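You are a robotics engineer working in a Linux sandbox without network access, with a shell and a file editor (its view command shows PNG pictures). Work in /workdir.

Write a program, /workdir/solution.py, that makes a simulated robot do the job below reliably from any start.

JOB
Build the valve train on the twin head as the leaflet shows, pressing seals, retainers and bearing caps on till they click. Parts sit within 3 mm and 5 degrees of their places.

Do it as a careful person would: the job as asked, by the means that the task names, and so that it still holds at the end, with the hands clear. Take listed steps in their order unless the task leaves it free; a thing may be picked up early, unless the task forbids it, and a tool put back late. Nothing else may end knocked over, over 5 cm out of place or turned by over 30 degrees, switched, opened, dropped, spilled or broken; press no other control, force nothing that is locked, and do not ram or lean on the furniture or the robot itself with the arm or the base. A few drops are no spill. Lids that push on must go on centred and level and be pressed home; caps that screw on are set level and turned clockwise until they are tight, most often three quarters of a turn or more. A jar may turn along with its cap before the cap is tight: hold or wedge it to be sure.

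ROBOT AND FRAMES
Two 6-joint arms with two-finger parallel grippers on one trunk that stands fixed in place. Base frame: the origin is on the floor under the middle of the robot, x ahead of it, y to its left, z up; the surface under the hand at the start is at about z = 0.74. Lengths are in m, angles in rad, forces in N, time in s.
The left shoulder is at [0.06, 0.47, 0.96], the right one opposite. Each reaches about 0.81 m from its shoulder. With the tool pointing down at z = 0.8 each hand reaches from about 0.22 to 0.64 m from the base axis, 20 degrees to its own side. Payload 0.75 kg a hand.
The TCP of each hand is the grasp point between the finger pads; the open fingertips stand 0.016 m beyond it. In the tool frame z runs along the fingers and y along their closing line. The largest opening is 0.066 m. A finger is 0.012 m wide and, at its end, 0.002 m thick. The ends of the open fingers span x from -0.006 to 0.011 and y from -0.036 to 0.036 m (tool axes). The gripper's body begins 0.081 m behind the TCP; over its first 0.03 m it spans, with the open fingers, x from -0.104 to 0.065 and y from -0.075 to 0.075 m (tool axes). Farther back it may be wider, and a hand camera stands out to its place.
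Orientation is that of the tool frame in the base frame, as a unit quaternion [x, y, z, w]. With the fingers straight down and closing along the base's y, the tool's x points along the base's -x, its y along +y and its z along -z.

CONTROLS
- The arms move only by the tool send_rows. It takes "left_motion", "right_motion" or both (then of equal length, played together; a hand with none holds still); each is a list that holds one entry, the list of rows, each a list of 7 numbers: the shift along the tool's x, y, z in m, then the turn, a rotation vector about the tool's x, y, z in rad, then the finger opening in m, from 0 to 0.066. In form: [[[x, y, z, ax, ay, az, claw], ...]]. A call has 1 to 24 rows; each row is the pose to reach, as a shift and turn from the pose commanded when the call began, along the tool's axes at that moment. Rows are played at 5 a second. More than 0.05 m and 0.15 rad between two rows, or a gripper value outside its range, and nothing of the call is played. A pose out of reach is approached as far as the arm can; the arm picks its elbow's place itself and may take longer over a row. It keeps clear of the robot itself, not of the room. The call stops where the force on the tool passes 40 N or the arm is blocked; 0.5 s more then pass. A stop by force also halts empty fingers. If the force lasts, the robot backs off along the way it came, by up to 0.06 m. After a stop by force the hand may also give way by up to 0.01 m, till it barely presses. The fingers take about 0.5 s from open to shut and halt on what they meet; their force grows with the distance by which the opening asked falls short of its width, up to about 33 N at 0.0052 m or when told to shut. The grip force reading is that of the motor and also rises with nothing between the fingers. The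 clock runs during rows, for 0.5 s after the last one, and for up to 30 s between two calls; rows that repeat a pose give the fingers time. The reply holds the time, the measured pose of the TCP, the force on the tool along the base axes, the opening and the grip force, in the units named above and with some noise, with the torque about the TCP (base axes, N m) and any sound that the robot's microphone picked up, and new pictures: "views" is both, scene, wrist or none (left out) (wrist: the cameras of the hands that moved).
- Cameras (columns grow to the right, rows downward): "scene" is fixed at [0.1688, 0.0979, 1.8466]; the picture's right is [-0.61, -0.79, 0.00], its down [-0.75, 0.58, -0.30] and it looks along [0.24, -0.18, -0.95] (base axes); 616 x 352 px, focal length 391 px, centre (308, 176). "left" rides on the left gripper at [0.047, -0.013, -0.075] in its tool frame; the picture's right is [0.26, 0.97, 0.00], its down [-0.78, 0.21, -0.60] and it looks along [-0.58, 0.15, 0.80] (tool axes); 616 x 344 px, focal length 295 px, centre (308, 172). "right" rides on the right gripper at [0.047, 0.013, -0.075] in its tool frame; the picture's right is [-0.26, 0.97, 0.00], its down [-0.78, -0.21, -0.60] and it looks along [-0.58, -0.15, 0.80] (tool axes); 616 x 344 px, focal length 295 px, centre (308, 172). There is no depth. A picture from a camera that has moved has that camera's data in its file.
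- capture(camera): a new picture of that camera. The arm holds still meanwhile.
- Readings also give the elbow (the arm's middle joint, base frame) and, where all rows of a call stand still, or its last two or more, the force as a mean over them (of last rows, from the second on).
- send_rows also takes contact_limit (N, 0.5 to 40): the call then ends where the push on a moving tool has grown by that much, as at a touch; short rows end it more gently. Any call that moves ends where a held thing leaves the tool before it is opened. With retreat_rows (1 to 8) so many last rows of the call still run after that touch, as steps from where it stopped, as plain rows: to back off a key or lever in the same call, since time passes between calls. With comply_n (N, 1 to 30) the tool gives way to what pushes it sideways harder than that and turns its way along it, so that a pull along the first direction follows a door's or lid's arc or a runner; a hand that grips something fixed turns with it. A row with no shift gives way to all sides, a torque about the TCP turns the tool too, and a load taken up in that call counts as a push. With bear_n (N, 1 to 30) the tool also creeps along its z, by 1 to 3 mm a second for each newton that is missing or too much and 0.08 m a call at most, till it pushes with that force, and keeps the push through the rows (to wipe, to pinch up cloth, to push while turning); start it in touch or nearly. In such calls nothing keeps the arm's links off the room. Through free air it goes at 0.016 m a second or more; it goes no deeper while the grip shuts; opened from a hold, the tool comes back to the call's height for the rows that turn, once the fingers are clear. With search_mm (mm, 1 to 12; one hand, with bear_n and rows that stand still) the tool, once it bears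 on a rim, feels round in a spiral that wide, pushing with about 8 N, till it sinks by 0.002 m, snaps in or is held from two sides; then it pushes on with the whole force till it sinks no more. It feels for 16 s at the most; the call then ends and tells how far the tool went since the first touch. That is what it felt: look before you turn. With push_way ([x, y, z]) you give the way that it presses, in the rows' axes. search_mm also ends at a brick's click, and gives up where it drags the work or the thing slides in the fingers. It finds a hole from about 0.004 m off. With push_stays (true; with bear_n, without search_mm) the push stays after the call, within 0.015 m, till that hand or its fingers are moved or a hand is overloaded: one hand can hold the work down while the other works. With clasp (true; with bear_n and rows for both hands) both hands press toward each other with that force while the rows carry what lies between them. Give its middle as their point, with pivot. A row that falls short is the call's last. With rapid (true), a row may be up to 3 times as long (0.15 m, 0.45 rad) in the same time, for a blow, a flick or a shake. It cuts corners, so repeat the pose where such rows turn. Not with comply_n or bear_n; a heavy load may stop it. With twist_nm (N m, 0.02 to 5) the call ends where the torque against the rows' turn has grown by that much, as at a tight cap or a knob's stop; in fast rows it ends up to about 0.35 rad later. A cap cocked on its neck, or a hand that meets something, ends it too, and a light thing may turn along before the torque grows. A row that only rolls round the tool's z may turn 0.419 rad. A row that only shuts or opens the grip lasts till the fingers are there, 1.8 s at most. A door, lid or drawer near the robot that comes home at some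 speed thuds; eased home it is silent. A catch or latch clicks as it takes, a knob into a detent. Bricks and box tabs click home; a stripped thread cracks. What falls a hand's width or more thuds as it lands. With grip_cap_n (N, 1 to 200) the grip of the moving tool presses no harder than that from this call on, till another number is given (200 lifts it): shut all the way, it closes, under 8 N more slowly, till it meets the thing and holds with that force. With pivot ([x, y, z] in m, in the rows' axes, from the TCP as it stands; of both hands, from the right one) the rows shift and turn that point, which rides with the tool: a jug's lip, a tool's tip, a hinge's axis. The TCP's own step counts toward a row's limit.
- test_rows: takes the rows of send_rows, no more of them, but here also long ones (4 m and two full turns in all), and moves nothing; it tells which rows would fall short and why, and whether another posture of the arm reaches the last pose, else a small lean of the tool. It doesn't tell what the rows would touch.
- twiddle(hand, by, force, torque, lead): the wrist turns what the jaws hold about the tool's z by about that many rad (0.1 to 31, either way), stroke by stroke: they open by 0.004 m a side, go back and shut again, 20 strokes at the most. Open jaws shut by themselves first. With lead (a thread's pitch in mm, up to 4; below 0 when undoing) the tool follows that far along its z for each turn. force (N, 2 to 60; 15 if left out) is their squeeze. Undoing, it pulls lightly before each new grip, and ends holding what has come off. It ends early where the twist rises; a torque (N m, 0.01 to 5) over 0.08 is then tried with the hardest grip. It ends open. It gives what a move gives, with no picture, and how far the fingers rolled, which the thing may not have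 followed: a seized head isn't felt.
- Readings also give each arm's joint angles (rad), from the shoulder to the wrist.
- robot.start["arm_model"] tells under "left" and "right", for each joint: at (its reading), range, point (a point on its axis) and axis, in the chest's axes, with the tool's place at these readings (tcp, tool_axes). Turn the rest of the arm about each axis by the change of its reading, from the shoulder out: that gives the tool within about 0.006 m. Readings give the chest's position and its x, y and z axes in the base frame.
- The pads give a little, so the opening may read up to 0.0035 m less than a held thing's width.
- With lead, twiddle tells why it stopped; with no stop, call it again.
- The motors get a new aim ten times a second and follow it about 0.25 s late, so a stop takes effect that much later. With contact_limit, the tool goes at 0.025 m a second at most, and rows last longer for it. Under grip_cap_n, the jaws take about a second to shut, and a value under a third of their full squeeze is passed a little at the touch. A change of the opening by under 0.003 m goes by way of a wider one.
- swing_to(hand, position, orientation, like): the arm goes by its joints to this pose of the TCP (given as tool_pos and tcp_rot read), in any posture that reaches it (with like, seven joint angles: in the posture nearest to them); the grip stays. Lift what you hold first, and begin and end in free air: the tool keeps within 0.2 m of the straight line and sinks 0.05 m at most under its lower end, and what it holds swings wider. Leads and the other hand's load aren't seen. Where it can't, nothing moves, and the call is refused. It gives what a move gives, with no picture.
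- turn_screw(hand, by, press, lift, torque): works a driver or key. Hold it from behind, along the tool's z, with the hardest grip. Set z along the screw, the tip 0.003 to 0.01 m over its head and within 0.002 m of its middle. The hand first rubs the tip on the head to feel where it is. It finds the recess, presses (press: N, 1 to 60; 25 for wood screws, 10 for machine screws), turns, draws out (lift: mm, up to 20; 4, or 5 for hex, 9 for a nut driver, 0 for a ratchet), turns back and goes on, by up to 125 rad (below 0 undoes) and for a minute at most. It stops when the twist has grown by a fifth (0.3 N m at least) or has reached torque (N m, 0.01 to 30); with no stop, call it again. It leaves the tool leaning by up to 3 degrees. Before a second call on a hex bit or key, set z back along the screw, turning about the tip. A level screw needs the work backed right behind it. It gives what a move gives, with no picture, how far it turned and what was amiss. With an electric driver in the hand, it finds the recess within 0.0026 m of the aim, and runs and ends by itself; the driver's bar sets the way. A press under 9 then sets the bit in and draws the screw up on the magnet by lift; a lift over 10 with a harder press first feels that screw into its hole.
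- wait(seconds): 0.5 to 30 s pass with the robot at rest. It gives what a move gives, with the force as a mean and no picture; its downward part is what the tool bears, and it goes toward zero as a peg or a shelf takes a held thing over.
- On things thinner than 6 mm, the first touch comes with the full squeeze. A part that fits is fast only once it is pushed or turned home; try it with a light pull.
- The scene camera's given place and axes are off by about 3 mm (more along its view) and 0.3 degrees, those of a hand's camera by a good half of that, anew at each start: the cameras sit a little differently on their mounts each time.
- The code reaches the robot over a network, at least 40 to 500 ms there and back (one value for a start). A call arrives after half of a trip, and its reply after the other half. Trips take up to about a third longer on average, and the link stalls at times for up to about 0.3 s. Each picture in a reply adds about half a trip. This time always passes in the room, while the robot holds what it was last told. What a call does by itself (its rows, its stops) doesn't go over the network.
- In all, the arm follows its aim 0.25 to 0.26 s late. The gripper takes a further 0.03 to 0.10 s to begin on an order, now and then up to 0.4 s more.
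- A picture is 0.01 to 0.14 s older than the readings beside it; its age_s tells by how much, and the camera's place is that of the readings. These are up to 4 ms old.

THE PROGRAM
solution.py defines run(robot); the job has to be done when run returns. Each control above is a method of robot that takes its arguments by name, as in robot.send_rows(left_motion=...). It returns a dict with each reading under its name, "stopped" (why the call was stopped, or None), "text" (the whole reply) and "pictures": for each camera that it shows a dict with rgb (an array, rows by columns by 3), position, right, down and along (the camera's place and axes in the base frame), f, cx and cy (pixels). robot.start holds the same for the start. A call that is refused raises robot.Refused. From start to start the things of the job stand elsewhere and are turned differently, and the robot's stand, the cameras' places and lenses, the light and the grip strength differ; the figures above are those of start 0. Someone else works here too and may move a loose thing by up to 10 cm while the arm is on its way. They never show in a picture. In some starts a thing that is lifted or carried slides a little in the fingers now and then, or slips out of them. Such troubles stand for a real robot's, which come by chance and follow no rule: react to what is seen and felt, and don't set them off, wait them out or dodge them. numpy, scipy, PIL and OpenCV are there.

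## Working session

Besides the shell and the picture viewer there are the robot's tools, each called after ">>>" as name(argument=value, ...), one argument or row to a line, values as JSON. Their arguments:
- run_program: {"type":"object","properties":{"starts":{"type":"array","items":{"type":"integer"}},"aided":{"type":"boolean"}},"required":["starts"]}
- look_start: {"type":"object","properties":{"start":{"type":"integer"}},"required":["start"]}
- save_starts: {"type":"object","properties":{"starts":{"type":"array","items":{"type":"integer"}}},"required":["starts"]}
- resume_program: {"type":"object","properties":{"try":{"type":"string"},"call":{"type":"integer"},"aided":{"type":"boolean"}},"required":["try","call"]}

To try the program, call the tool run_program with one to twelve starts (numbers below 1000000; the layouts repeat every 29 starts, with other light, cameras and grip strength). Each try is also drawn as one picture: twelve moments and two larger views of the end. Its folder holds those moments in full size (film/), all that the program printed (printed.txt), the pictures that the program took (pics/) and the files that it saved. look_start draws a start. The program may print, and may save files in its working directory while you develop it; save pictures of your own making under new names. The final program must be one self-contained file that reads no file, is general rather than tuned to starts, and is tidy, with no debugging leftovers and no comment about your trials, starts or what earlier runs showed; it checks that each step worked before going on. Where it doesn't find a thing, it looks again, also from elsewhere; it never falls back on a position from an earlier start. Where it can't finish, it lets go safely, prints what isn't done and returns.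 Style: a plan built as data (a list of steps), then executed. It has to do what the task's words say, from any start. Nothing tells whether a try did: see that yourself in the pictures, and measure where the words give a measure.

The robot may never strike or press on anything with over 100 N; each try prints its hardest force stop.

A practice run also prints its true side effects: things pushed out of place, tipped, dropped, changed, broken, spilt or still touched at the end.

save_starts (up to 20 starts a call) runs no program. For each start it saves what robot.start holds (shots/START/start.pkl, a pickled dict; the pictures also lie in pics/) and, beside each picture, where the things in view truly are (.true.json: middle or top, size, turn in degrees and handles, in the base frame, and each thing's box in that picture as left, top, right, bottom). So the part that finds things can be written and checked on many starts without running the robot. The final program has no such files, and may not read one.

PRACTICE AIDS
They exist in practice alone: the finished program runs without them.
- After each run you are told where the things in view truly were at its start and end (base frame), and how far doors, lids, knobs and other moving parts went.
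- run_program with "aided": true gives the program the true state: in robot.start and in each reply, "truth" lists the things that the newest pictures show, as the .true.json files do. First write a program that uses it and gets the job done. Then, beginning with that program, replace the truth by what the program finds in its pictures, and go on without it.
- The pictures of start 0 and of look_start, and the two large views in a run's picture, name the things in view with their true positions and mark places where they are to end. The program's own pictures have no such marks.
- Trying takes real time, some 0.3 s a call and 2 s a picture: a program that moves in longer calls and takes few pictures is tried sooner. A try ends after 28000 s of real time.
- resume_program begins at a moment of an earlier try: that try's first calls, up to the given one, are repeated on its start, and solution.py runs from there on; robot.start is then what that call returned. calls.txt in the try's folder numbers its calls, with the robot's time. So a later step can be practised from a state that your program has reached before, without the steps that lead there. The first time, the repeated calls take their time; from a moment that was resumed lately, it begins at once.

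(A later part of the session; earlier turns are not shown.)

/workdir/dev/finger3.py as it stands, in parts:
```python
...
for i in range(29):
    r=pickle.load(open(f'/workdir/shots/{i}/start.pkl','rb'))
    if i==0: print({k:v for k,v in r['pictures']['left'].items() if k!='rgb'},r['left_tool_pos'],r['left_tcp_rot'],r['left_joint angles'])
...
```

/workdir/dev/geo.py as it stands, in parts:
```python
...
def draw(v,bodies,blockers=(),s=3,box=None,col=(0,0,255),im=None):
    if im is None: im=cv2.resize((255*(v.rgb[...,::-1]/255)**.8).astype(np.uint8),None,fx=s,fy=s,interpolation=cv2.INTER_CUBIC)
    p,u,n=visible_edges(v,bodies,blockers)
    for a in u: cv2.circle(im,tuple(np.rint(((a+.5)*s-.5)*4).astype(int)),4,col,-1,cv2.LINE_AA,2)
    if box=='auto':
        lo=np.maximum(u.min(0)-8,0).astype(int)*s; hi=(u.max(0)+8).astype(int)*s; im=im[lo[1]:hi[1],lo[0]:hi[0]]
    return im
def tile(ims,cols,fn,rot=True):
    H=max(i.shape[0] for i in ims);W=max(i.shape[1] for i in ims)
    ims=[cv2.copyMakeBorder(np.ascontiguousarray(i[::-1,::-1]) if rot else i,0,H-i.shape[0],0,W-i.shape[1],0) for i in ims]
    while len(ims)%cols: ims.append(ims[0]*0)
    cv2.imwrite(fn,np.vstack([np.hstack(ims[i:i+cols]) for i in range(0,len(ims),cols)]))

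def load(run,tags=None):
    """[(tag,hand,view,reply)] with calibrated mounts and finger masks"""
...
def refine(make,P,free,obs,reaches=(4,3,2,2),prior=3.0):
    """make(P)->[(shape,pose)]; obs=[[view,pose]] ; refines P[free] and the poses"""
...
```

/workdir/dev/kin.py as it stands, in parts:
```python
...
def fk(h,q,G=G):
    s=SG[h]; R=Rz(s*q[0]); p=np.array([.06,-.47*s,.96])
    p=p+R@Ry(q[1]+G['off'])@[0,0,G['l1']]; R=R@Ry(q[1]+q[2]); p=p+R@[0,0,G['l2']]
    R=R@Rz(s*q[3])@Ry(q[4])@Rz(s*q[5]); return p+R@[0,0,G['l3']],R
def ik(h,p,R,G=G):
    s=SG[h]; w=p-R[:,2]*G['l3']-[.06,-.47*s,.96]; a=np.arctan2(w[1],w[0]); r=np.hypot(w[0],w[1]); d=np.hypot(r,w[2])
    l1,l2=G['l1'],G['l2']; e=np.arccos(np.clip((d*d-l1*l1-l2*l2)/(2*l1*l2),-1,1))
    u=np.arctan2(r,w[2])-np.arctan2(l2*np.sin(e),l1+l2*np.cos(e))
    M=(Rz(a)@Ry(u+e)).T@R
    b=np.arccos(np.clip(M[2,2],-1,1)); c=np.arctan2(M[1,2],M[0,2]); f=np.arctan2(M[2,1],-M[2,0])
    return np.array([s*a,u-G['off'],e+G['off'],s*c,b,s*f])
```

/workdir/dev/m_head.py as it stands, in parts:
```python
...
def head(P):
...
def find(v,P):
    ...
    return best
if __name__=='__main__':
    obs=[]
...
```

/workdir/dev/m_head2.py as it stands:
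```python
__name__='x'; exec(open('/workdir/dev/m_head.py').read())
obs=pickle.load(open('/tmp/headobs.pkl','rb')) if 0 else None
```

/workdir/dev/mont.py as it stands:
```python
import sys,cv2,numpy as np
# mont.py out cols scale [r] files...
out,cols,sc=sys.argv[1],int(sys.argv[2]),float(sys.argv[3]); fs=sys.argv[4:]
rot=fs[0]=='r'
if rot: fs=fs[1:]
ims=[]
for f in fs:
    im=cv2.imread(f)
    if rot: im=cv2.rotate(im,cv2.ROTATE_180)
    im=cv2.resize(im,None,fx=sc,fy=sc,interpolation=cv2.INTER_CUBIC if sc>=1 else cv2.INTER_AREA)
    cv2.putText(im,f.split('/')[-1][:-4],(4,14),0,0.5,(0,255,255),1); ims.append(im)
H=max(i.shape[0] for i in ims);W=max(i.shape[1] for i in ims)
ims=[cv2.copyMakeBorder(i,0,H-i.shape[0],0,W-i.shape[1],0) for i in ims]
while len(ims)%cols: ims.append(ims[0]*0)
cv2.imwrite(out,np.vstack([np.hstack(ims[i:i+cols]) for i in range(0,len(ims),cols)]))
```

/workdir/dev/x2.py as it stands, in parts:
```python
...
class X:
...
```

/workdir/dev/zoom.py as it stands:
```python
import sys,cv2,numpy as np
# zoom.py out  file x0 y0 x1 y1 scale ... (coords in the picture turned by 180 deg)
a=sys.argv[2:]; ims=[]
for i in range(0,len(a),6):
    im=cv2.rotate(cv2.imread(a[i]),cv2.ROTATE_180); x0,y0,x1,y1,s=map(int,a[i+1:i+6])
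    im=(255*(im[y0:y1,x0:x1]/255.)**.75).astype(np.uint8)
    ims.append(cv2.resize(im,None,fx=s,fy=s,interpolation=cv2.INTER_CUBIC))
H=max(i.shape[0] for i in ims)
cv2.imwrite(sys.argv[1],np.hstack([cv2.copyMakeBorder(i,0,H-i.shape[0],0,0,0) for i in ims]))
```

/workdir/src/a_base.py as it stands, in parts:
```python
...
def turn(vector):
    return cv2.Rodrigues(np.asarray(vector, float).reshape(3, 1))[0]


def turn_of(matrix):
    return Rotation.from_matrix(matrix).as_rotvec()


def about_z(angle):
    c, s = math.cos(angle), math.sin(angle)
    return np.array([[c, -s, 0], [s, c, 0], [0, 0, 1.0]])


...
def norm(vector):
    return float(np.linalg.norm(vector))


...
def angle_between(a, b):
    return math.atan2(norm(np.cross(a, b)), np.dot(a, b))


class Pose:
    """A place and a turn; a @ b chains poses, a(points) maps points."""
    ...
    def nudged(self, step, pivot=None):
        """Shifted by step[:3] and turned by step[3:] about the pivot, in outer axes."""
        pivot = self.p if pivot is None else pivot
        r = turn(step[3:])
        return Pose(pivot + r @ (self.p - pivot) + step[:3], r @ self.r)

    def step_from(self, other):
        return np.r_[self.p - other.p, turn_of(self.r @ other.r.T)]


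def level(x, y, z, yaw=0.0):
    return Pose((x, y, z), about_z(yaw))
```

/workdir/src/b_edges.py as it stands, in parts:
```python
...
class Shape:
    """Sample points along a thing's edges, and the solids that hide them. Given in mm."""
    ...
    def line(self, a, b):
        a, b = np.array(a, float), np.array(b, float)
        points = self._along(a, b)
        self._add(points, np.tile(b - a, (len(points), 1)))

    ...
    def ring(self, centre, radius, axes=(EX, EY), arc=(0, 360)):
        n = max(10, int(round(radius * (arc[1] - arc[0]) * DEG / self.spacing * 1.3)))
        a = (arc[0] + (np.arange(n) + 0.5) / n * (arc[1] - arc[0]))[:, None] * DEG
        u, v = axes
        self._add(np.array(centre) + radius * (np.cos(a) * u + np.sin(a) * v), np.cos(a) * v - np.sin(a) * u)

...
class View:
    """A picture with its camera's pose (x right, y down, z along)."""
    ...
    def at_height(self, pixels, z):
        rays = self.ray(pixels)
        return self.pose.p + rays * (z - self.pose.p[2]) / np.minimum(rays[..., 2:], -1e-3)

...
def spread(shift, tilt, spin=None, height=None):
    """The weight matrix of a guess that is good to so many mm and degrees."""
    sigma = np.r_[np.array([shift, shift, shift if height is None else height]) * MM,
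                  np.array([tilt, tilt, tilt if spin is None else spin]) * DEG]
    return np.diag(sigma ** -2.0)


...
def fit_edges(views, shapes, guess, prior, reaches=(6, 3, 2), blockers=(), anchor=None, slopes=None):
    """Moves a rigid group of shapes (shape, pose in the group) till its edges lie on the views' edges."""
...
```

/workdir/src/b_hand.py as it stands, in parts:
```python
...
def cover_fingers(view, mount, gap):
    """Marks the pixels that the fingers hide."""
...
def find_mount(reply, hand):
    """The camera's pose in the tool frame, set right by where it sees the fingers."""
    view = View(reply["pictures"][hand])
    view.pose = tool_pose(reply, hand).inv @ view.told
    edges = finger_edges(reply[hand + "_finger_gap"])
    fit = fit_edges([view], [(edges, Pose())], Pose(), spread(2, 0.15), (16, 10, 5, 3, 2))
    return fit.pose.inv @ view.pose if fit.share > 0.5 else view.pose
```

View /workdir/v/a.png

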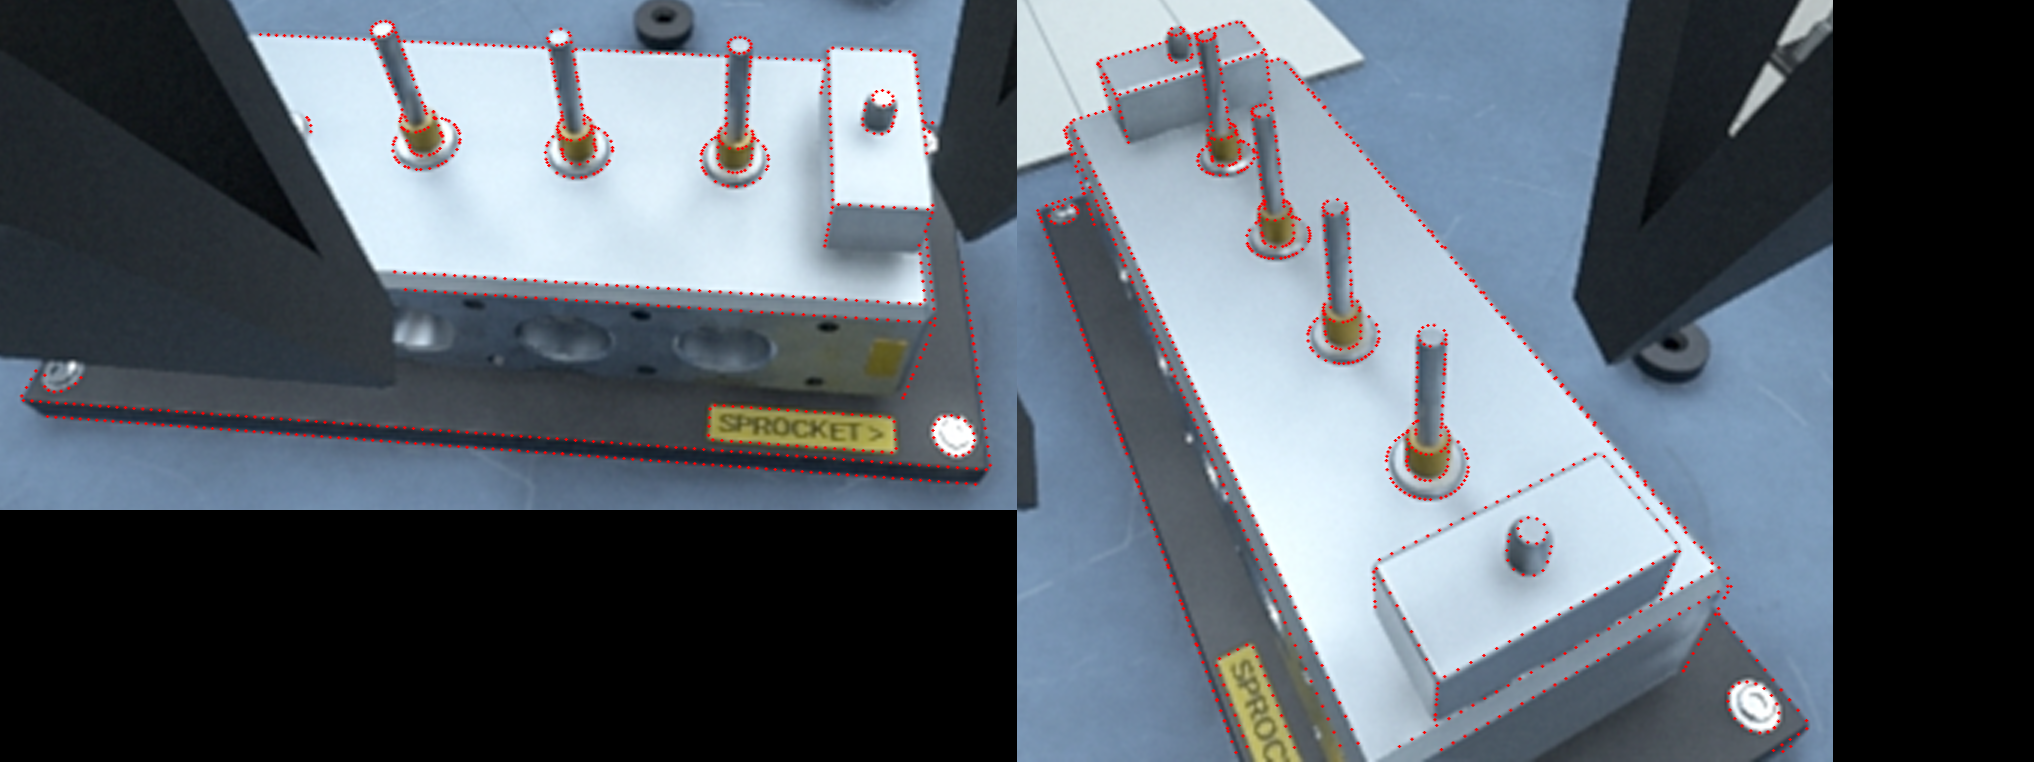

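```bash
cd /workdir; cat > dev/err0.py <<'EOF'
exec(open('/workdir/dev/geo.py').read())
P,O=pickle.load(open('/workdir/dev/headobs.pkl','rb'))
U=np.array([MM]*3+[DEG]*3)
def model(kind,h,T,x):
    q=kin.ik(h,T.p,T.r)
    if 'j' in kind: T=Pose(*kin.fk(h,q+x[:6]*DEG))
    if 't' in kind: T=T@Pose(x[6:9]*MM,turn(x[9:12]*DEG))
    if 'b' in kind: T=T.nudged(x[12:18]*U,np.array([.06,.47*(1 if h=='left' else -1),.96]))
    if 'w' in kind: T=T.nudged(x[12:18]*U)
    return T
for run in sorted(set(o[0] for o in O))[:-1]:
    o=[a for a in O if a[0]==run and a[6]>.6]
    if run=='006_start6':
        for r,h,T,M,p,W,s in o: print(h[0],kin.ik(h,T.p,T.r),(p.p*1e3).round(1),turn_of(p.r@about_z(math.pi/2))/DEG,np.sqrt(np.diag(np.linalg.inv(W)))/U)
    for kind in ('t','j','w','jt','jb','jtb'):
        def res(x):
            H=level(x[0],x[1],.74,x[2]); R=[]
            for r,h,T,M,p,W,s in o:
                e=model(kind,h,T,x[3+18*(h=='right'):][:18])@T.inv@p; d=(e@Pose((0,0,.08))).step_from(H@Pose((0,0,.08)))/U; R.append(d*[1,1,1,4,4,4])
            return np.r_[np.ravel(R),x[3:]*np.tile([.1]*6+[.05]*3+[.1]*3+[.05]*3+[.1]*3,2)]
        x0=np.r_[o[0][4].p[:2],o[0][4].yaw,np.zeros(36)]; r=least_squares(res,x0,x_scale=np.r_[[.001]*2,.01,np.ones(36)])
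        R=r.fun[:6*len(o)].reshape(-1,6)/[1,1,1,4,4,4]; X=r.x[3:].reshape(2,18)
        print(run,kind,len(o),'rms',R.std(0), '' if len(kind)>1 else [a[abs(a)>1e-6].round(1) for a in X])
EOF
python dev/err0.py
```

```text
006_start11 t 10 rms [3.17 1.98 1.4  0.92 0.63 0.66] [array([ 3.5,  4.4, -0.9,  3.3,  1.6, -1.4]), array([ 1. ,  1. , -1. ,  0.7, -0.3,  0.2])]
006_start11 j 10 rms [0.37 0.54 0.36 0.19 0.25 0.11] [array([-1.6, -0. , -0.3,  3.7,  2.5,  0. ]), array([ 0.6, -0.1,  0.1, -1.1, -0.3, -0.4])]
006_start11 w 10 rms [1.34 0.84 0.69 0.23 0.23 0.37] [array([-0.2,  2.8,  1. , -0.7,  4.2,  2.2]), array([ 0.2, -2.8,  0.5, -0.5, -1. ,  1.1])]
006_start11 jt 10 rms [0.41 0.3  0.17 0.19 0.18 0.09] 
006_start11 jb 10 rms [0.37 0.38 0.24 0.15 0.24 0.08] 
006_start11 jtb 10 rms [0.21 0.31 0.27 0.14 0.12 0.09] 
006_start23 t 10 rms [1.85 2.1  1.72 0.74 1.25 0.76] [array([ 0.7, -3.9, -3. ,  1.3, -1.9, -3.7]), array([-0.5,  4.3,  0. ,  2.2, -0.4,  0.3])]
006_start23 j 10 rms [0.24 0.32 0.37 0.15 0.25 0.09] [array([-0. ,  0.2, -0.6,  1.8, -1.4,  3.5]), array([ 0.5,  0.1, -0.1, -3.2,  0.2,  1.2])]
006_start23 w 10 rms [1.05 1.36 1.02 0.32 0.46 0.53] [array([-2.5, -2.8,  2.2, -2.9,  0.6,  4.6]), array([ 2.5,  2.8, -0.3, -2.2, -2.1,  0.6])]
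006_start23 jt 10 rms [0.33 0.26 0.18 0.18 0.18 0.09] 
006_start23 jb 10 rms [0.35 0.27 0.19 0.13 0.24 0.05] 
006_start23 jtb 10 rms [0.28 0.26 0.17 0.13 0.12 0.08] 
l [ 0.88  0.44  1.26  0.    1.46 -0.  ] [417.6   2.4 739.1] [-0.11  1.8  -0.05] [0.11 0.09 0.15 0.07 0.08 0.04]
l [0.87 0.63 1.11 0.01 1.43 0.78] [419.8   3.  740. ] [-0.36  1.89  0.06] [0.12 0.06 0.09 0.05 0.1  0.03]
l [ 0.87  0.83  0.75  0.    1.58 -0.7 ] [419.1   3.7 741.1] [-0.09  2.08 -0.25] [0.05 0.13 0.14 0.07 0.05 0.03]
l [ 0.87  0.5   1.44  0.01  0.89 -0.01] [422.6   5.2 738.3] [0.14 1.71 0.62] [0.09 0.1  0.1  0.06 0.06 0.04]
l [ 0.87  0.21  1.79  0.01  0.91 -0.01] [420.8   5.1 736.5] [-0.11  1.76  0.31] [0.11 0.09 0.12 0.05 0.07 0.04]
l [1.01 0.89 0.63 0.   1.63 1.57] [420.6   4.6 738.1] [ 0.16  1.69 -0.14] [0.08 0.06 0.09 0.05 0.07 0.03]
r [ 0.79  0.44  1.26  0.    1.46 -0.  ] [444.3   3.8 736.4] [-1.51 -4.92  0.58] [0.12 0.12 0.22 0.09 0.08 0.05]
r [ 0.78  0.63  1.11 -0.    1.43  0.78] [439.    3.9 733.4] [-1.6  -4.7   0.79] [0.13 0.08 0.16 0.07 0.09 0.04]
r [ 0.78  0.83  0.74  0.    1.58 -0.7 ] [441.    4.5 732. ] [-1.47 -5.14  0.07] [0.06 0.13 0.13 0.06 0.05 0.03]
r [ 0.79  0.5   1.43  0.    0.9  -0.01] [433.5   5.7 736. ] [-1.19 -4.66  1.27] [0.09 0.1  0.12 0.06 0.07 0.03]
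r [ 0.79  0.21  1.79  0.    0.9  -0.  ] [434.4   7.  741.4] [-0.76 -4.95  1.74] [0.11 0.11 0.19 0.07 0.07 0.05]
r [0.93 0.89 0.63 0.   1.64 1.56] [438.8   8.3 736.8] [-0.65 -4.61 -0.18] [0.1  0.13 0.17 0.09 0.07 0.05]
006_start6 t 12 rms [3.36 2.07 2.4  1.65 1.59 0.77] [array([-0.1,  0.1, -0.2, -1. , -1.1, -1. ]), array([-2.6, -5.3, -3.7, -2.8,  2.6, -0.2])]
006_start6 j 12 rms [0.44 0.69 0.47 0.15 0.22 0.14] [array([ 1.1,  0.1, -0.1, -1.6, -1.1,  0.3]), array([-2.3, -0.5,  0.1,  4.4,  3. , -1.1])]
006_start6 w 12 rms [1.6  0.86 1.53 0.29 0.17 0.51] [array([-0.6,  2.6, -0.2,  0.1, -1.9, -0.4]), array([ 0.6, -2.6,  3.3,  1.2,  4.9, -1. ])]
006_start6 jt 12 rms [0.39 0.45 0.43 0.14 0.11 0.11] 
006_start6 jb 12 rms [0.27 0.31 0.35 0.14 0.15 0.11] 
006_start6 jtb 12 rms [0.23 0.24 0.28 0.13 0.1  0.11] 
006_start9 t 9 rms [3.   1.23 1.42 1.28 0.65 0.56] [array([ 3.7,  6.3, -2.4,  1.6, -0.7,  1.5]), array([-3.4, -2.4, -0.4, -1.2,  2.4,  0.2])]
006_start9 j 9 rms [0.67 0.88 0.67 0.22 0.39 0.16] [array([-0.8,  0.2, -0.7,  2.5,  0.4, -3.9]), array([-1.7,  0.2, -0.7,  2.4,  3. , -1.5])]
006_start9 w 9 rms [1.88 0.96 1.09 0.25 0.38 0.38] [array([-2.2,  4.4,  1.9, -1.3,  1.2, -0.9]), array([ 2.2, -4.4,  1.4, -0.1,  3.4,  1. ])]
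006_start9 jt 9 rms [0.63 0.64 0.52 0.21 0.25 0.14] 
006_start9 jb 9 rms [0.65 0.6  0.67 0.18 0.34 0.1 ] 
006_start9 jtb 9 rms [0.34 0.62 0.51 0.19 0.19 0.12] 
```

```bash
cd /workdir; P=runs/005_start0/pics; python dev/mont.py v/a.png 4 0.8 r $P/033_left.png $P/034_left.png $P/037_left.png $P/038_left.png $P/041_left.png $P/042_left.png $P/044_left.png $P/046_left.png $P/0{19,20,21,23,24,25,28,29}_right.png; ls runs/005_start0
```

```text
calls.txt
film
film.png
log.pkl
pics
printed.txt
solution.py
```

View /workdir/v/a.png

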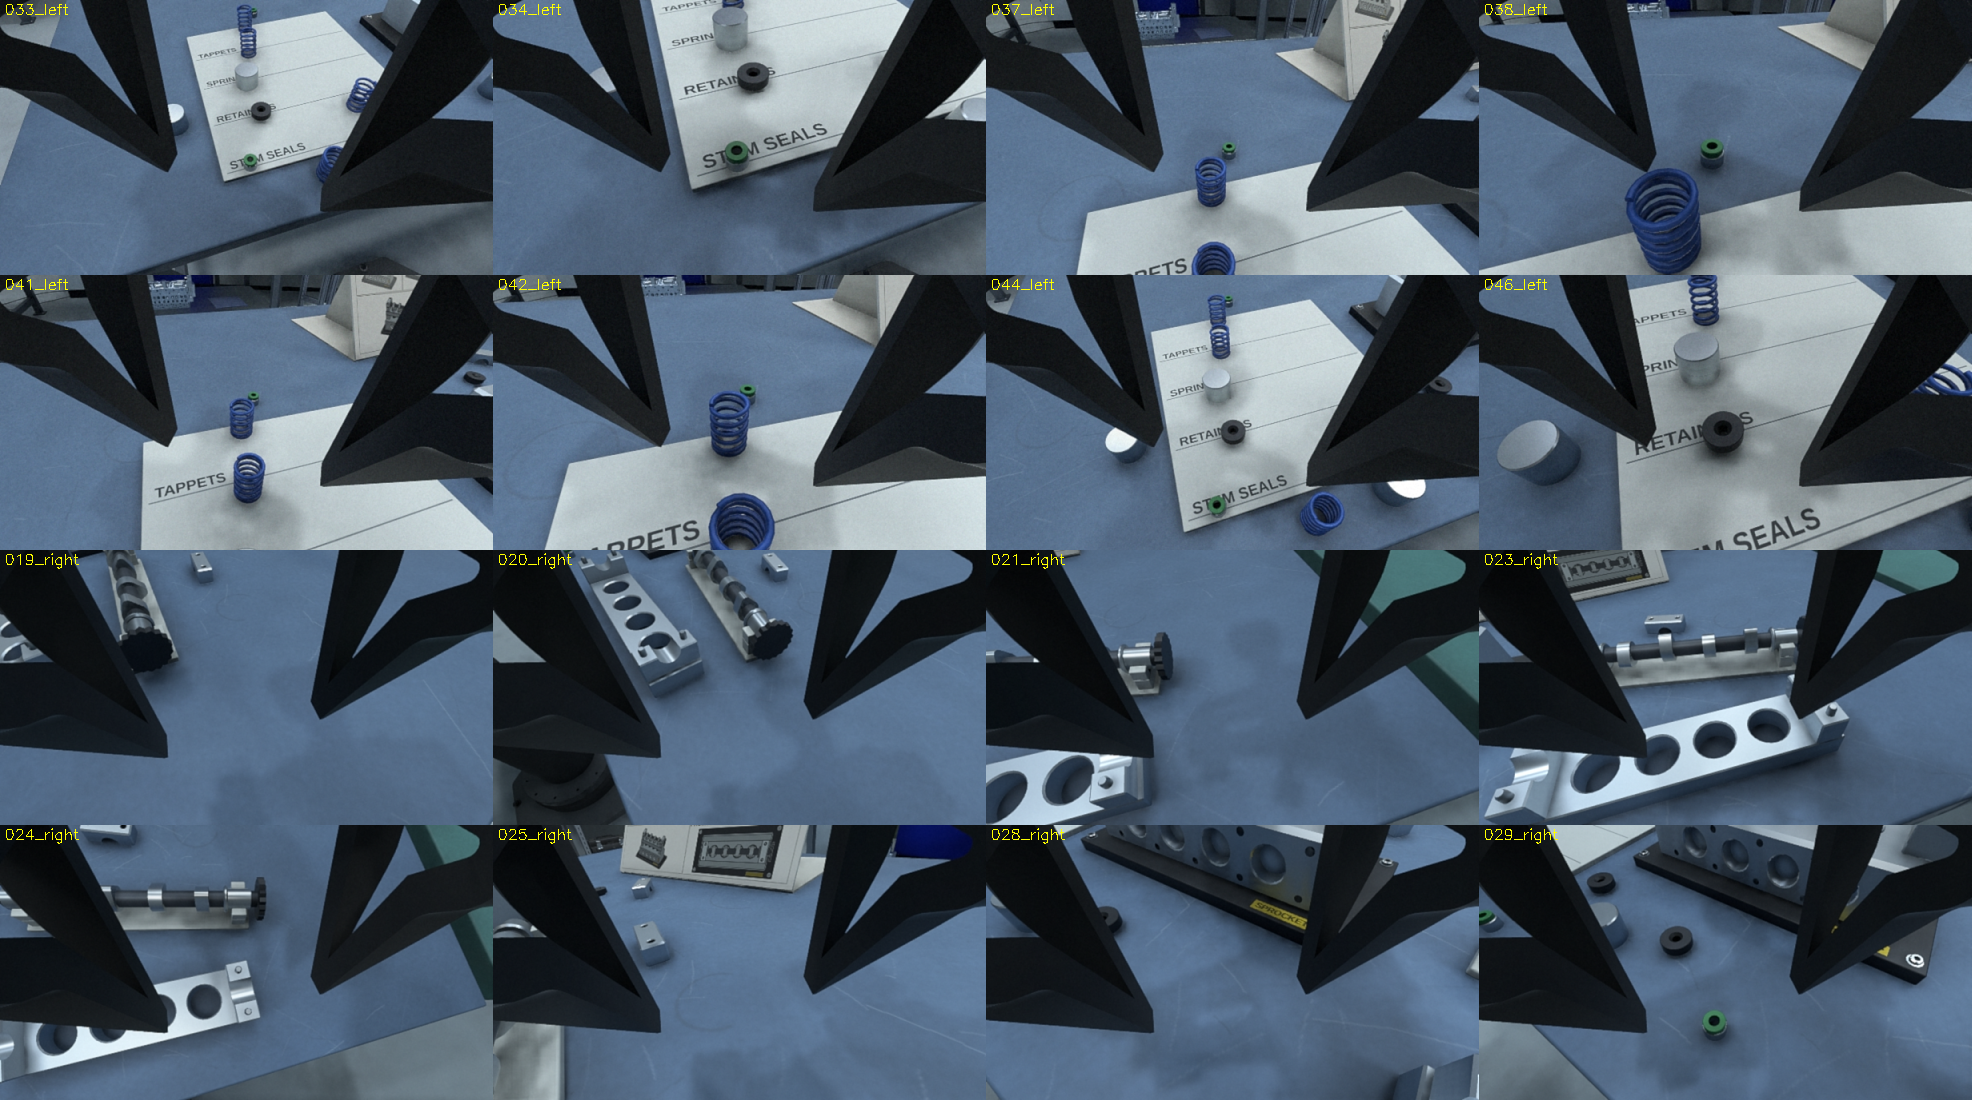

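```bash
cd /workdir; P=runs/005_start0/pics; python dev/zoom.py v/a.png $P/038_left.png 266 165 316 220 7 $P/034_left.png 295 65 355 120 7 $P/029_right.png 218 118 274 173 7 $P/042_left.png 262 138 328 234 4 $P/046_left.png 236 62 310 145 5; python dev/zoom.py v/b.png $P/024_right.png 0 45 350 140 3 $P/021_right.png 110 90 250 190 3 runs/007_start0/pics/033_right.png 255 165 365 235 4; python -c "
import cv2,numpy as np
a=cv2.imread('v/a.png');b=cv2.imread('v/b.png');W=max(a.shape[1],b.shape[1]);cv2.imwrite('v/a.png',np.vstack([cv2.copyMakeBorder(i,0,0,0,W-i.shape[1],0) for i in(a,b)]))"
```

```text
(no output)
```

View /workdir/v/a.png

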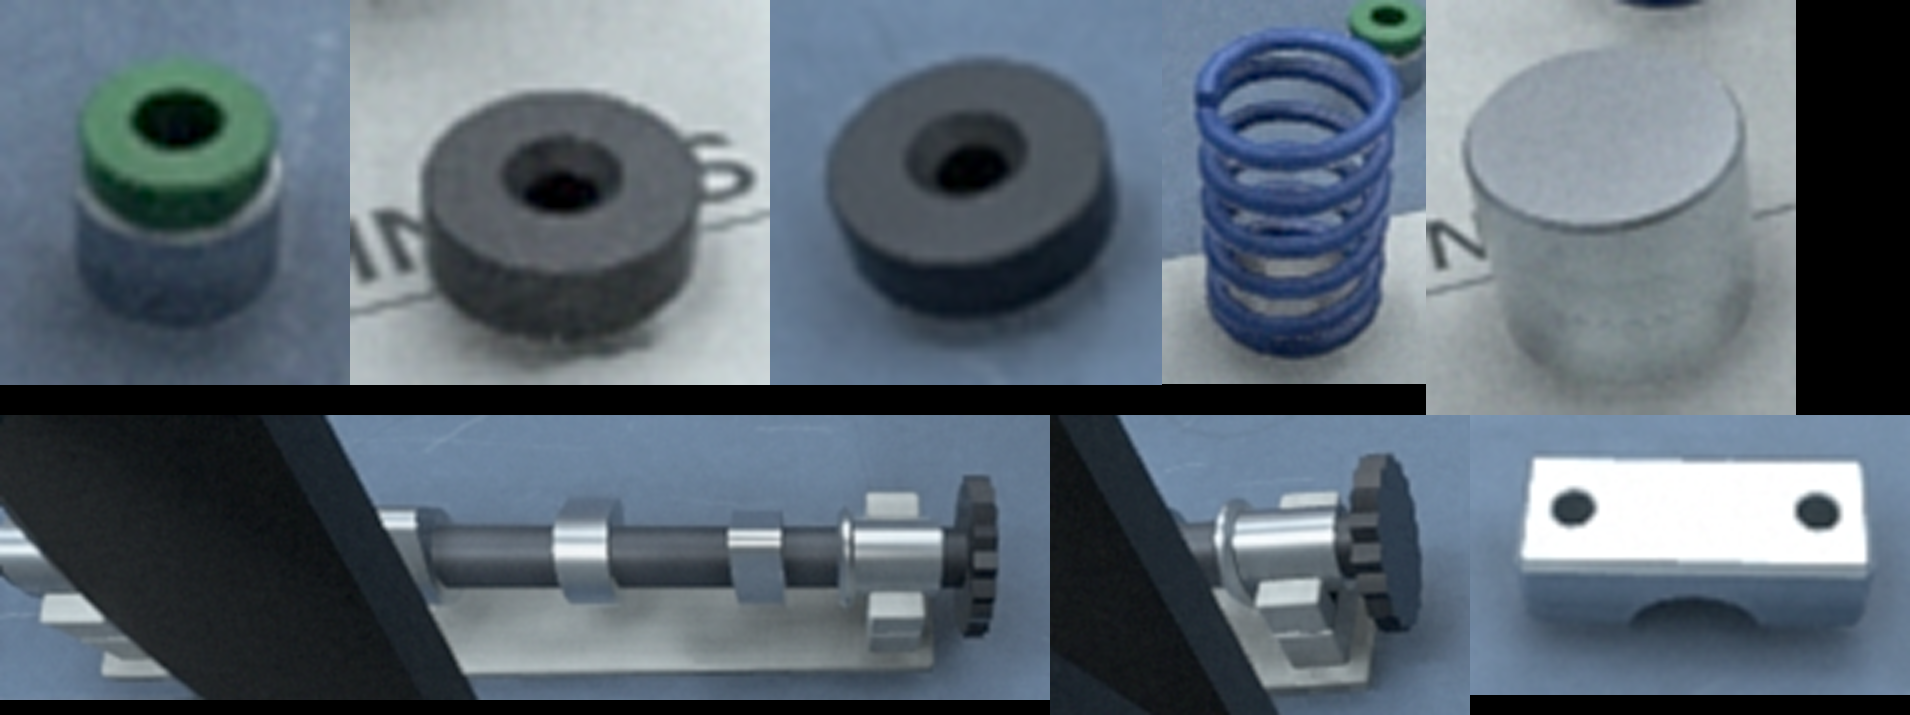

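```bash
cd /workdir; cat > dev/m_small.py <<'EOF'
exec(open('/workdir/dev/geo.py').read())
def pv(run,n,gap=.066):
    P=json.load(open(f'/workdir/runs/{run}/pics/{n}.json')); P['rgb']=cv2.imread(f'/workdir/runs/{run}/pics/{n}.png')[...,::-1]; v=View(P)
    L=pickle.load(open('/workdir/shots/0/start.pkl','rb')); h=n[4:]; M=find_mount(L,h); cover_fingers(v,M,gap); return v
def at(v,u,w,z): return v.at_height([615-u,343-w],z)
def ob(n,u,w,z,h,run='005_start0'):
    v=pv(run,n); return [v,Pose(at(v,u,w,z+h*MM)-EZ*h*MM)]
def seal(P):
    g=type('g',(),P); s=Shape(1); s.rod((0,0,g.z0),(0,0,g.z1),g.R,'sab'); s.rod((0,0,g.z1),(0,0,13),g.r,'sb'); s.ring((0,0,13),g.h); return [(s,Pose())]
def ret(P):
    g=type('g',(),P); s=Shape(1); s.rod((0,0,g.z0),(0,0,11),g.R,'sab'); s.ring((0,0,11),g.h); return [(s,Pose())]
def tap(P):
    g=type('g',(),P); s=Shape(1); s.rod((0,0,g.z0),(0,0,23.5),g.R,'sab');  return [(s,Pose())]
def cap(P):
    g=type('g',(),P); s=Shape(1.2); s.box(-g.x,g.x,-g.y,g.y,g.z0,18,'tu')
    for k in (1,-1):
        s.ring((0,k*18,18),g.h); s.ring((k*g.x,0,g.za),g.a,(EY,EZ),(0,180)); s.line((-g.x,k*g.y,g.z0),(g.x,k*g.y,g.z0))
        for j in (1,-1): s.line((k*g.x,j*10,g.z0),(k*g.x,j*g.y,g.z0))
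    return [(s,Pose())]
def cam(P):
    g=type('g',(),P); s=Shape(1.5); X=lambda x:(x,0,0)
    xs=[-g.c0,-63-g.w,-63+g.w,-21-g.w,-21+g.w,21-g.w,21+g.w,63-g.w,63+g.w,g.c0]
    for a,b in zip(xs[::2],xs[1::2]): s.rod(X(a),X(b),g.r,'sab')
    for x in (-63,-21,21,63): s.rod(X(x-g.w),X(x+g.w),g.lr,'')
    for k in (1,-1): s.rod(X(k*g.c0),X(k*g.c1),g.cr,'ab'); s.rod(X(k*g.c1),X(k*g.j),g.jr,'sb')
    s.rod(X(g.j),X(g.s0),g.r,'s'); s.rod(X(g.s0),X(g.s1),g.sr,'sab'); s.rod(X(-g.e),X(-g.j),g.r,'a')
    return [(s,Pose())]
ims=[]
def go(make,P,free,obs,s=6):
    for o in obs: o[1]=fit_edges([o[0]],make(P),o[1],spread(6,2),(10,6,4,3)).pose
    P=refine(make,P,free,obs,(4,3,2,2)); print('  z',[(round(p.p[2]*1e3,1),round(angle_between(p.r[:,2],EZ)/DEG,1)) for v,p in obs])
    return [draw(v,[(a,p@q) for a,q in make(P)],s=s,box='auto') for v,p in obs]
ims+=go(seal,dict(z0=0,z1=9,R=7,r=6.5,h=3),['z0','z1','r','h'],[ob('038_left',291,182,.74,13),ob('029_right',294,246,.74,13),ob('034_left',304,188,.746,13)])[:2]
ims+=go(ret,dict(z0=3,R=12,h=5),['z0','h'],[ob('034_left',325,90,.746,11),ob('029_right',246,141,.74,11),ob('046_left',305,192,.746,11)])[:2]
ims+=go(tap,dict(z0=0,R=15),['z0'],[ob('046_left',272,89,.746,24),ob('046_left',62,208,.74,24)],4)
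o=ob('033_right',311,190,.74,18,'007_start0'); v=o[0]; d=at(v,342,189,.758)-at(v,281,188,.758); o[1].r=about_z(math.atan2(d[1],d[0])+math.pi/2)
o2=ob('038_right',523,239,.74,18,'007_start0'); v=o2[0]; d=at(v,535,260,.758)-at(v,521,222,.758); o2[1].r=about_z(math.atan2(d[1],d[0])+math.pi/2); o2[1].p=(at(v,535,260,.758)+at(v,521,222,.758))/2-EZ*.018
ims+=go(cap,dict(x=9.7,y=25.7,z0=0,h=3,a=10,za=0),['x','y','z0','h','a','za'],[o,o2],4)
tile(ims,8,'/workdir/v/b.png')
ax=about_z(-102*DEG); obs=[]
for run,n in (('007_start0','027_right'),('007_start0','029_right'),('007_start0','030_right'),('007_start0','032_right'),('005_start0','024_right'),('005_start0','023_right'),('005_start0','021_right')):
    obs.append([pv(run,n),Pose(np.array([.445,-.361,.77])-ax[:,0]*.006+[0,-.003,0],ax)])
P=dict(c0=85,c1=88,w=6,r=7.5,lr=11,cr=13,j=108,jr=10,s0=117,s1=123,sr=20,e=111)
ims=go(cam,P,[k for k in P if k!='lr'],obs,3); tile(ims[2:6],2,'/workdir/v/a.png')
a=cv2.imread('v/a.png');b=cv2.imread('v/b.png');W=max(a.shape[1],b.shape[1]);cv2.imwrite('v/a.png',np.vstack([cv2.copyMakeBorder(i,0,0,0,W-i.shape[1],0) for i in(a,b)]))
EOF
python dev/m_small.py
```

```text
z0=0.60(0.37) z1=10.68(0.14) r=6.13(0.07) h=3.01(0.06) hit 0.79
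  z [(np.float64(743.7), 3.2), (np.float64(741.2), 1.0), (np.float64(748.5), 2.2)]
z0=3.23(0.18) h=5.19(0.06) hit 0.89
  z [(np.float64(743.5), 1.6), (np.float64(735.1), 1.3), (np.float64(742.6), 2.0)]
z0=0.00(3.00) hit 0.71
  z [(np.float64(744.0), 3.2), (np.float64(732.6), 2.1)]
x=9.09(0.11) y=24.95(0.17) z0=1.18(0.47) h=3.20(0.08) a=10.23(0.35) za=-1.46(0.55) hit 0.81
  z [(np.float64(739.3), 2.8), (np.float64(743.6), 3.3)]
c0=83.84(0.15) c1=83.99(0.20) w=6.06(0.09) r=7.62(0.04) cr=12.05(0.12) j=108.24(0.21) jr=9.73(0.07) s0=114.94(0.23) s1=120.52(0.24) sr=19.77(0.11) e=109.50(0.98) hit 0.62
  z [(np.float64(773.4), 1.7), (np.float64(774.3), 0.9), (np.float64(770.3), 1.1), (np.float64(777.4), 1.4), (np.float64(773.2), 0.4), (np.float64(770.6), 1.4), (np.float64(773.5), 0.2)]
```

View /workdir/v/a.png

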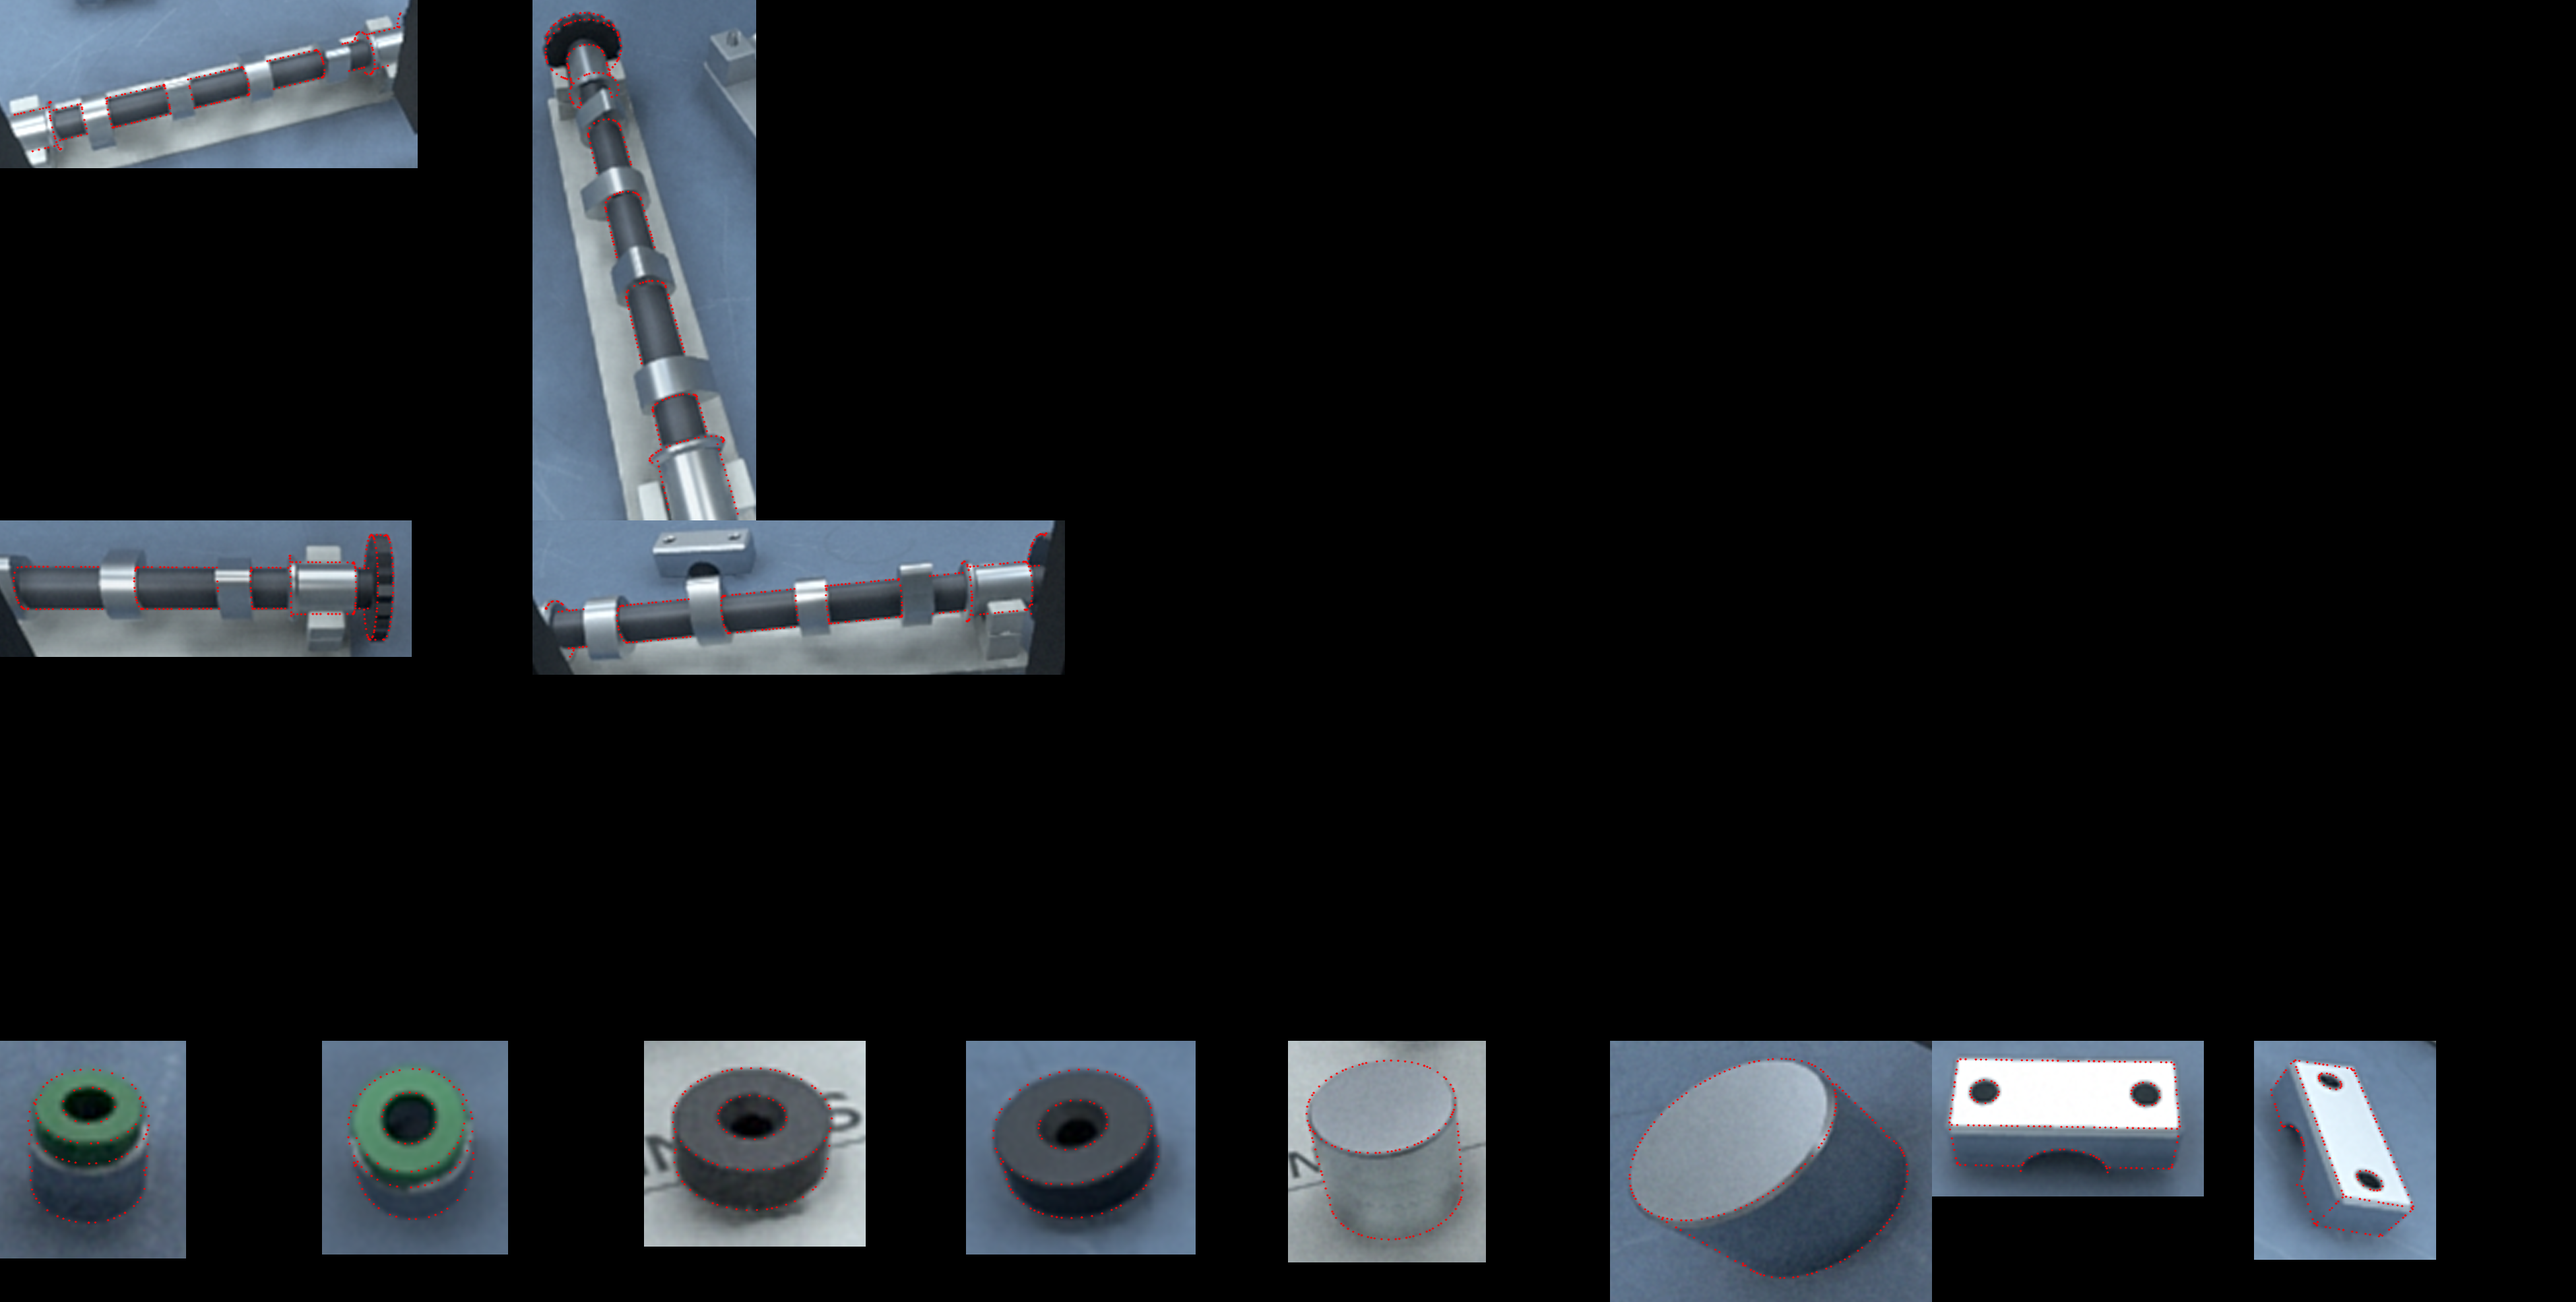

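```bash
cd /workdir
cat > dev/layouts.py <<'EOF'
import json,numpy as np,pickle
def things(i):
    T=[]
    for c in ('scene','left','right'):
        d=json.load(open(f'/workdir/shots/{i}/pics/000_{c}.true.json')); d=d if isinstance(d,list) else d.get('things',d)
        for t in d:
            if 'centre' in t and not any(t['name']==u['name'] and np.linalg.norm(np.subtract(t['centre'],u['centre']))<.003 for u in T): T.append(t)
    return T
if __name__=='__main__':
    exec(open('/workdir/dev/m_head.py').read().split("if __name__")[0])
    P,_=pickle.load(open('/workdir/dev/headobs.pkl','rb'))
    for i in range(29):
        T=things(i); far=[]
        for t in T:
            if any(k in t['name'] for k in('seal','spring','tappet','cap','cam')):
                d=[np.hypot(t['centre'][0]-.06,t['centre'][1]-s*.47) for s in(1,-1)]
                if min(d)>.67 or min(d)<.22 or ('cam' in t['name'] and d[1]>.55): far.append(f"{t['name'].split()[-1][:4]}({t['centre'][0]:.2f},{t['centre'][1]:.2f}){min(d):.2f}")
        r=pickle.load(open(f'/workdir/shots/{i}/start.pkl','rb')); H=[]
        for h in HANDS:
            M=find_mount(r,h); v=View(r['pictures'][h]); cover_fingers(v,M,.066); f=find(v,P)
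            if f and f.share>.55: H.append(f.pose)
        s=''
        if H:
            p=H[-1]; S=p([((k-1.5)*.042,0,0) for k in range(4)]); s=f'head({p.p[0]:.2f},{p.p[1]:.2f},{p.yaw/DEG:.0f}) {np.min([np.hypot(S[:,0]-.06,S[:,1]-k*.47) for k in (1,-1)],0).max():.2f} R{np.hypot(p.p[0]-.06,p.p[1]+.47):.2f}'
        print(i,s,*far)
EOF
python dev/layouts.py
```

```text
0 head(0.48,-0.05,-89) 0.62 R0.59
1 head(0.42,-0.06,-93) 0.59 R0.55
2 head(0.44,-0.21,-88) 0.50 R0.46 reta(0.64,0.07)0.70 reta(0.60,-0.05)0.68
3 head(0.47,-0.05,-88) 0.61 R0.59 spri(0.58,0.01)0.70 tapp(0.67,0.16)0.68
4 head(0.42,-0.14,-94) 0.54 R0.49 hous(0.27,-0.43)0.22
5 head(0.44,-0.12,-91) 0.56 R0.52 spri(0.58,0.01)0.69
6  spri(0.62,-0.06)0.69 cams(0.53,-0.09)0.61
7 head(0.43,-0.04,-92) 0.58 R0.57
8 head(0.43,0.01,-92) 0.59 R0.60 seal(0.27,0.47)0.21
9 head(0.48,-0.09,-90) 0.61 R0.57 tapp(0.61,-0.06)0.69
10 head(0.48,-0.10,-90) 0.60 R0.56 seal(0.64,0.03)0.72
11 head(0.47,-0.05,-90) 0.61 R0.58 tapp(0.59,0.05)0.68
12 head(0.47,-0.16,-92) 0.56 R0.51 tapp(0.63,0.05)0.71 spri(0.70,0.14)0.72
13 head(0.47,0.00,-92) 0.61 R0.63
14 head(0.42,0.01,-91) 0.58 R0.60 spri(0.23,0.38)0.19 cams(0.57,-0.27)0.55 cap(0.56,0.01)0.67
15 head(0.47,0.00,-88) 0.61 R0.63
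16 head(0.42,0.10,-92) 0.56 R0.67 tapp(0.21,0.38)0.17 seal(0.26,0.51)0.20
17 head(0.42,0.01,-91) 0.58 R0.60 spri(0.23,0.36)0.20
18 head(0.43,0.04,-92) 0.58 R0.63 cams(0.54,-0.19)0.56
19 head(0.42,-0.10,-90) 0.56 R0.52 spri(0.26,0.41)0.21
20 head(0.44,0.01,-88) 0.60 R0.62 spri(0.26,0.47)0.20 tapp(0.56,0.02)0.68
21 head(0.36,-0.05,-93) 0.54 R0.52
22  tapp(0.25,0.41)0.20
23  tapp(0.65,-0.09)0.70 tapp(0.59,0.05)0.67 reta(0.71,0.30)0.67
24 head(0.42,0.01,-90) 0.58 R0.60 tapp(0.57,-0.02)0.68
25 head(0.46,-0.11,-94) 0.59 R0.54 spri(0.68,0.12)0.71 tapp(0.60,-0.02)0.71 tapp(0.64,0.06)0.71
26 head(0.44,-0.10,-94) 0.57 R0.53 tapp(0.57,-0.01)0.68
27 head(0.46,-0.05,-92) 0.61 R0.58 tapp(0.61,0.03)0.70 tapp(0.59,-0.05)0.67 seal(0.62,0.08)0.68
28 head(0.48,-0.06,-93) 0.63 R0.59 tapp(0.61,0.05)0.69 tapp(0.57,-0.03)0.68 tapp(0.64,-0.07)0.70
```

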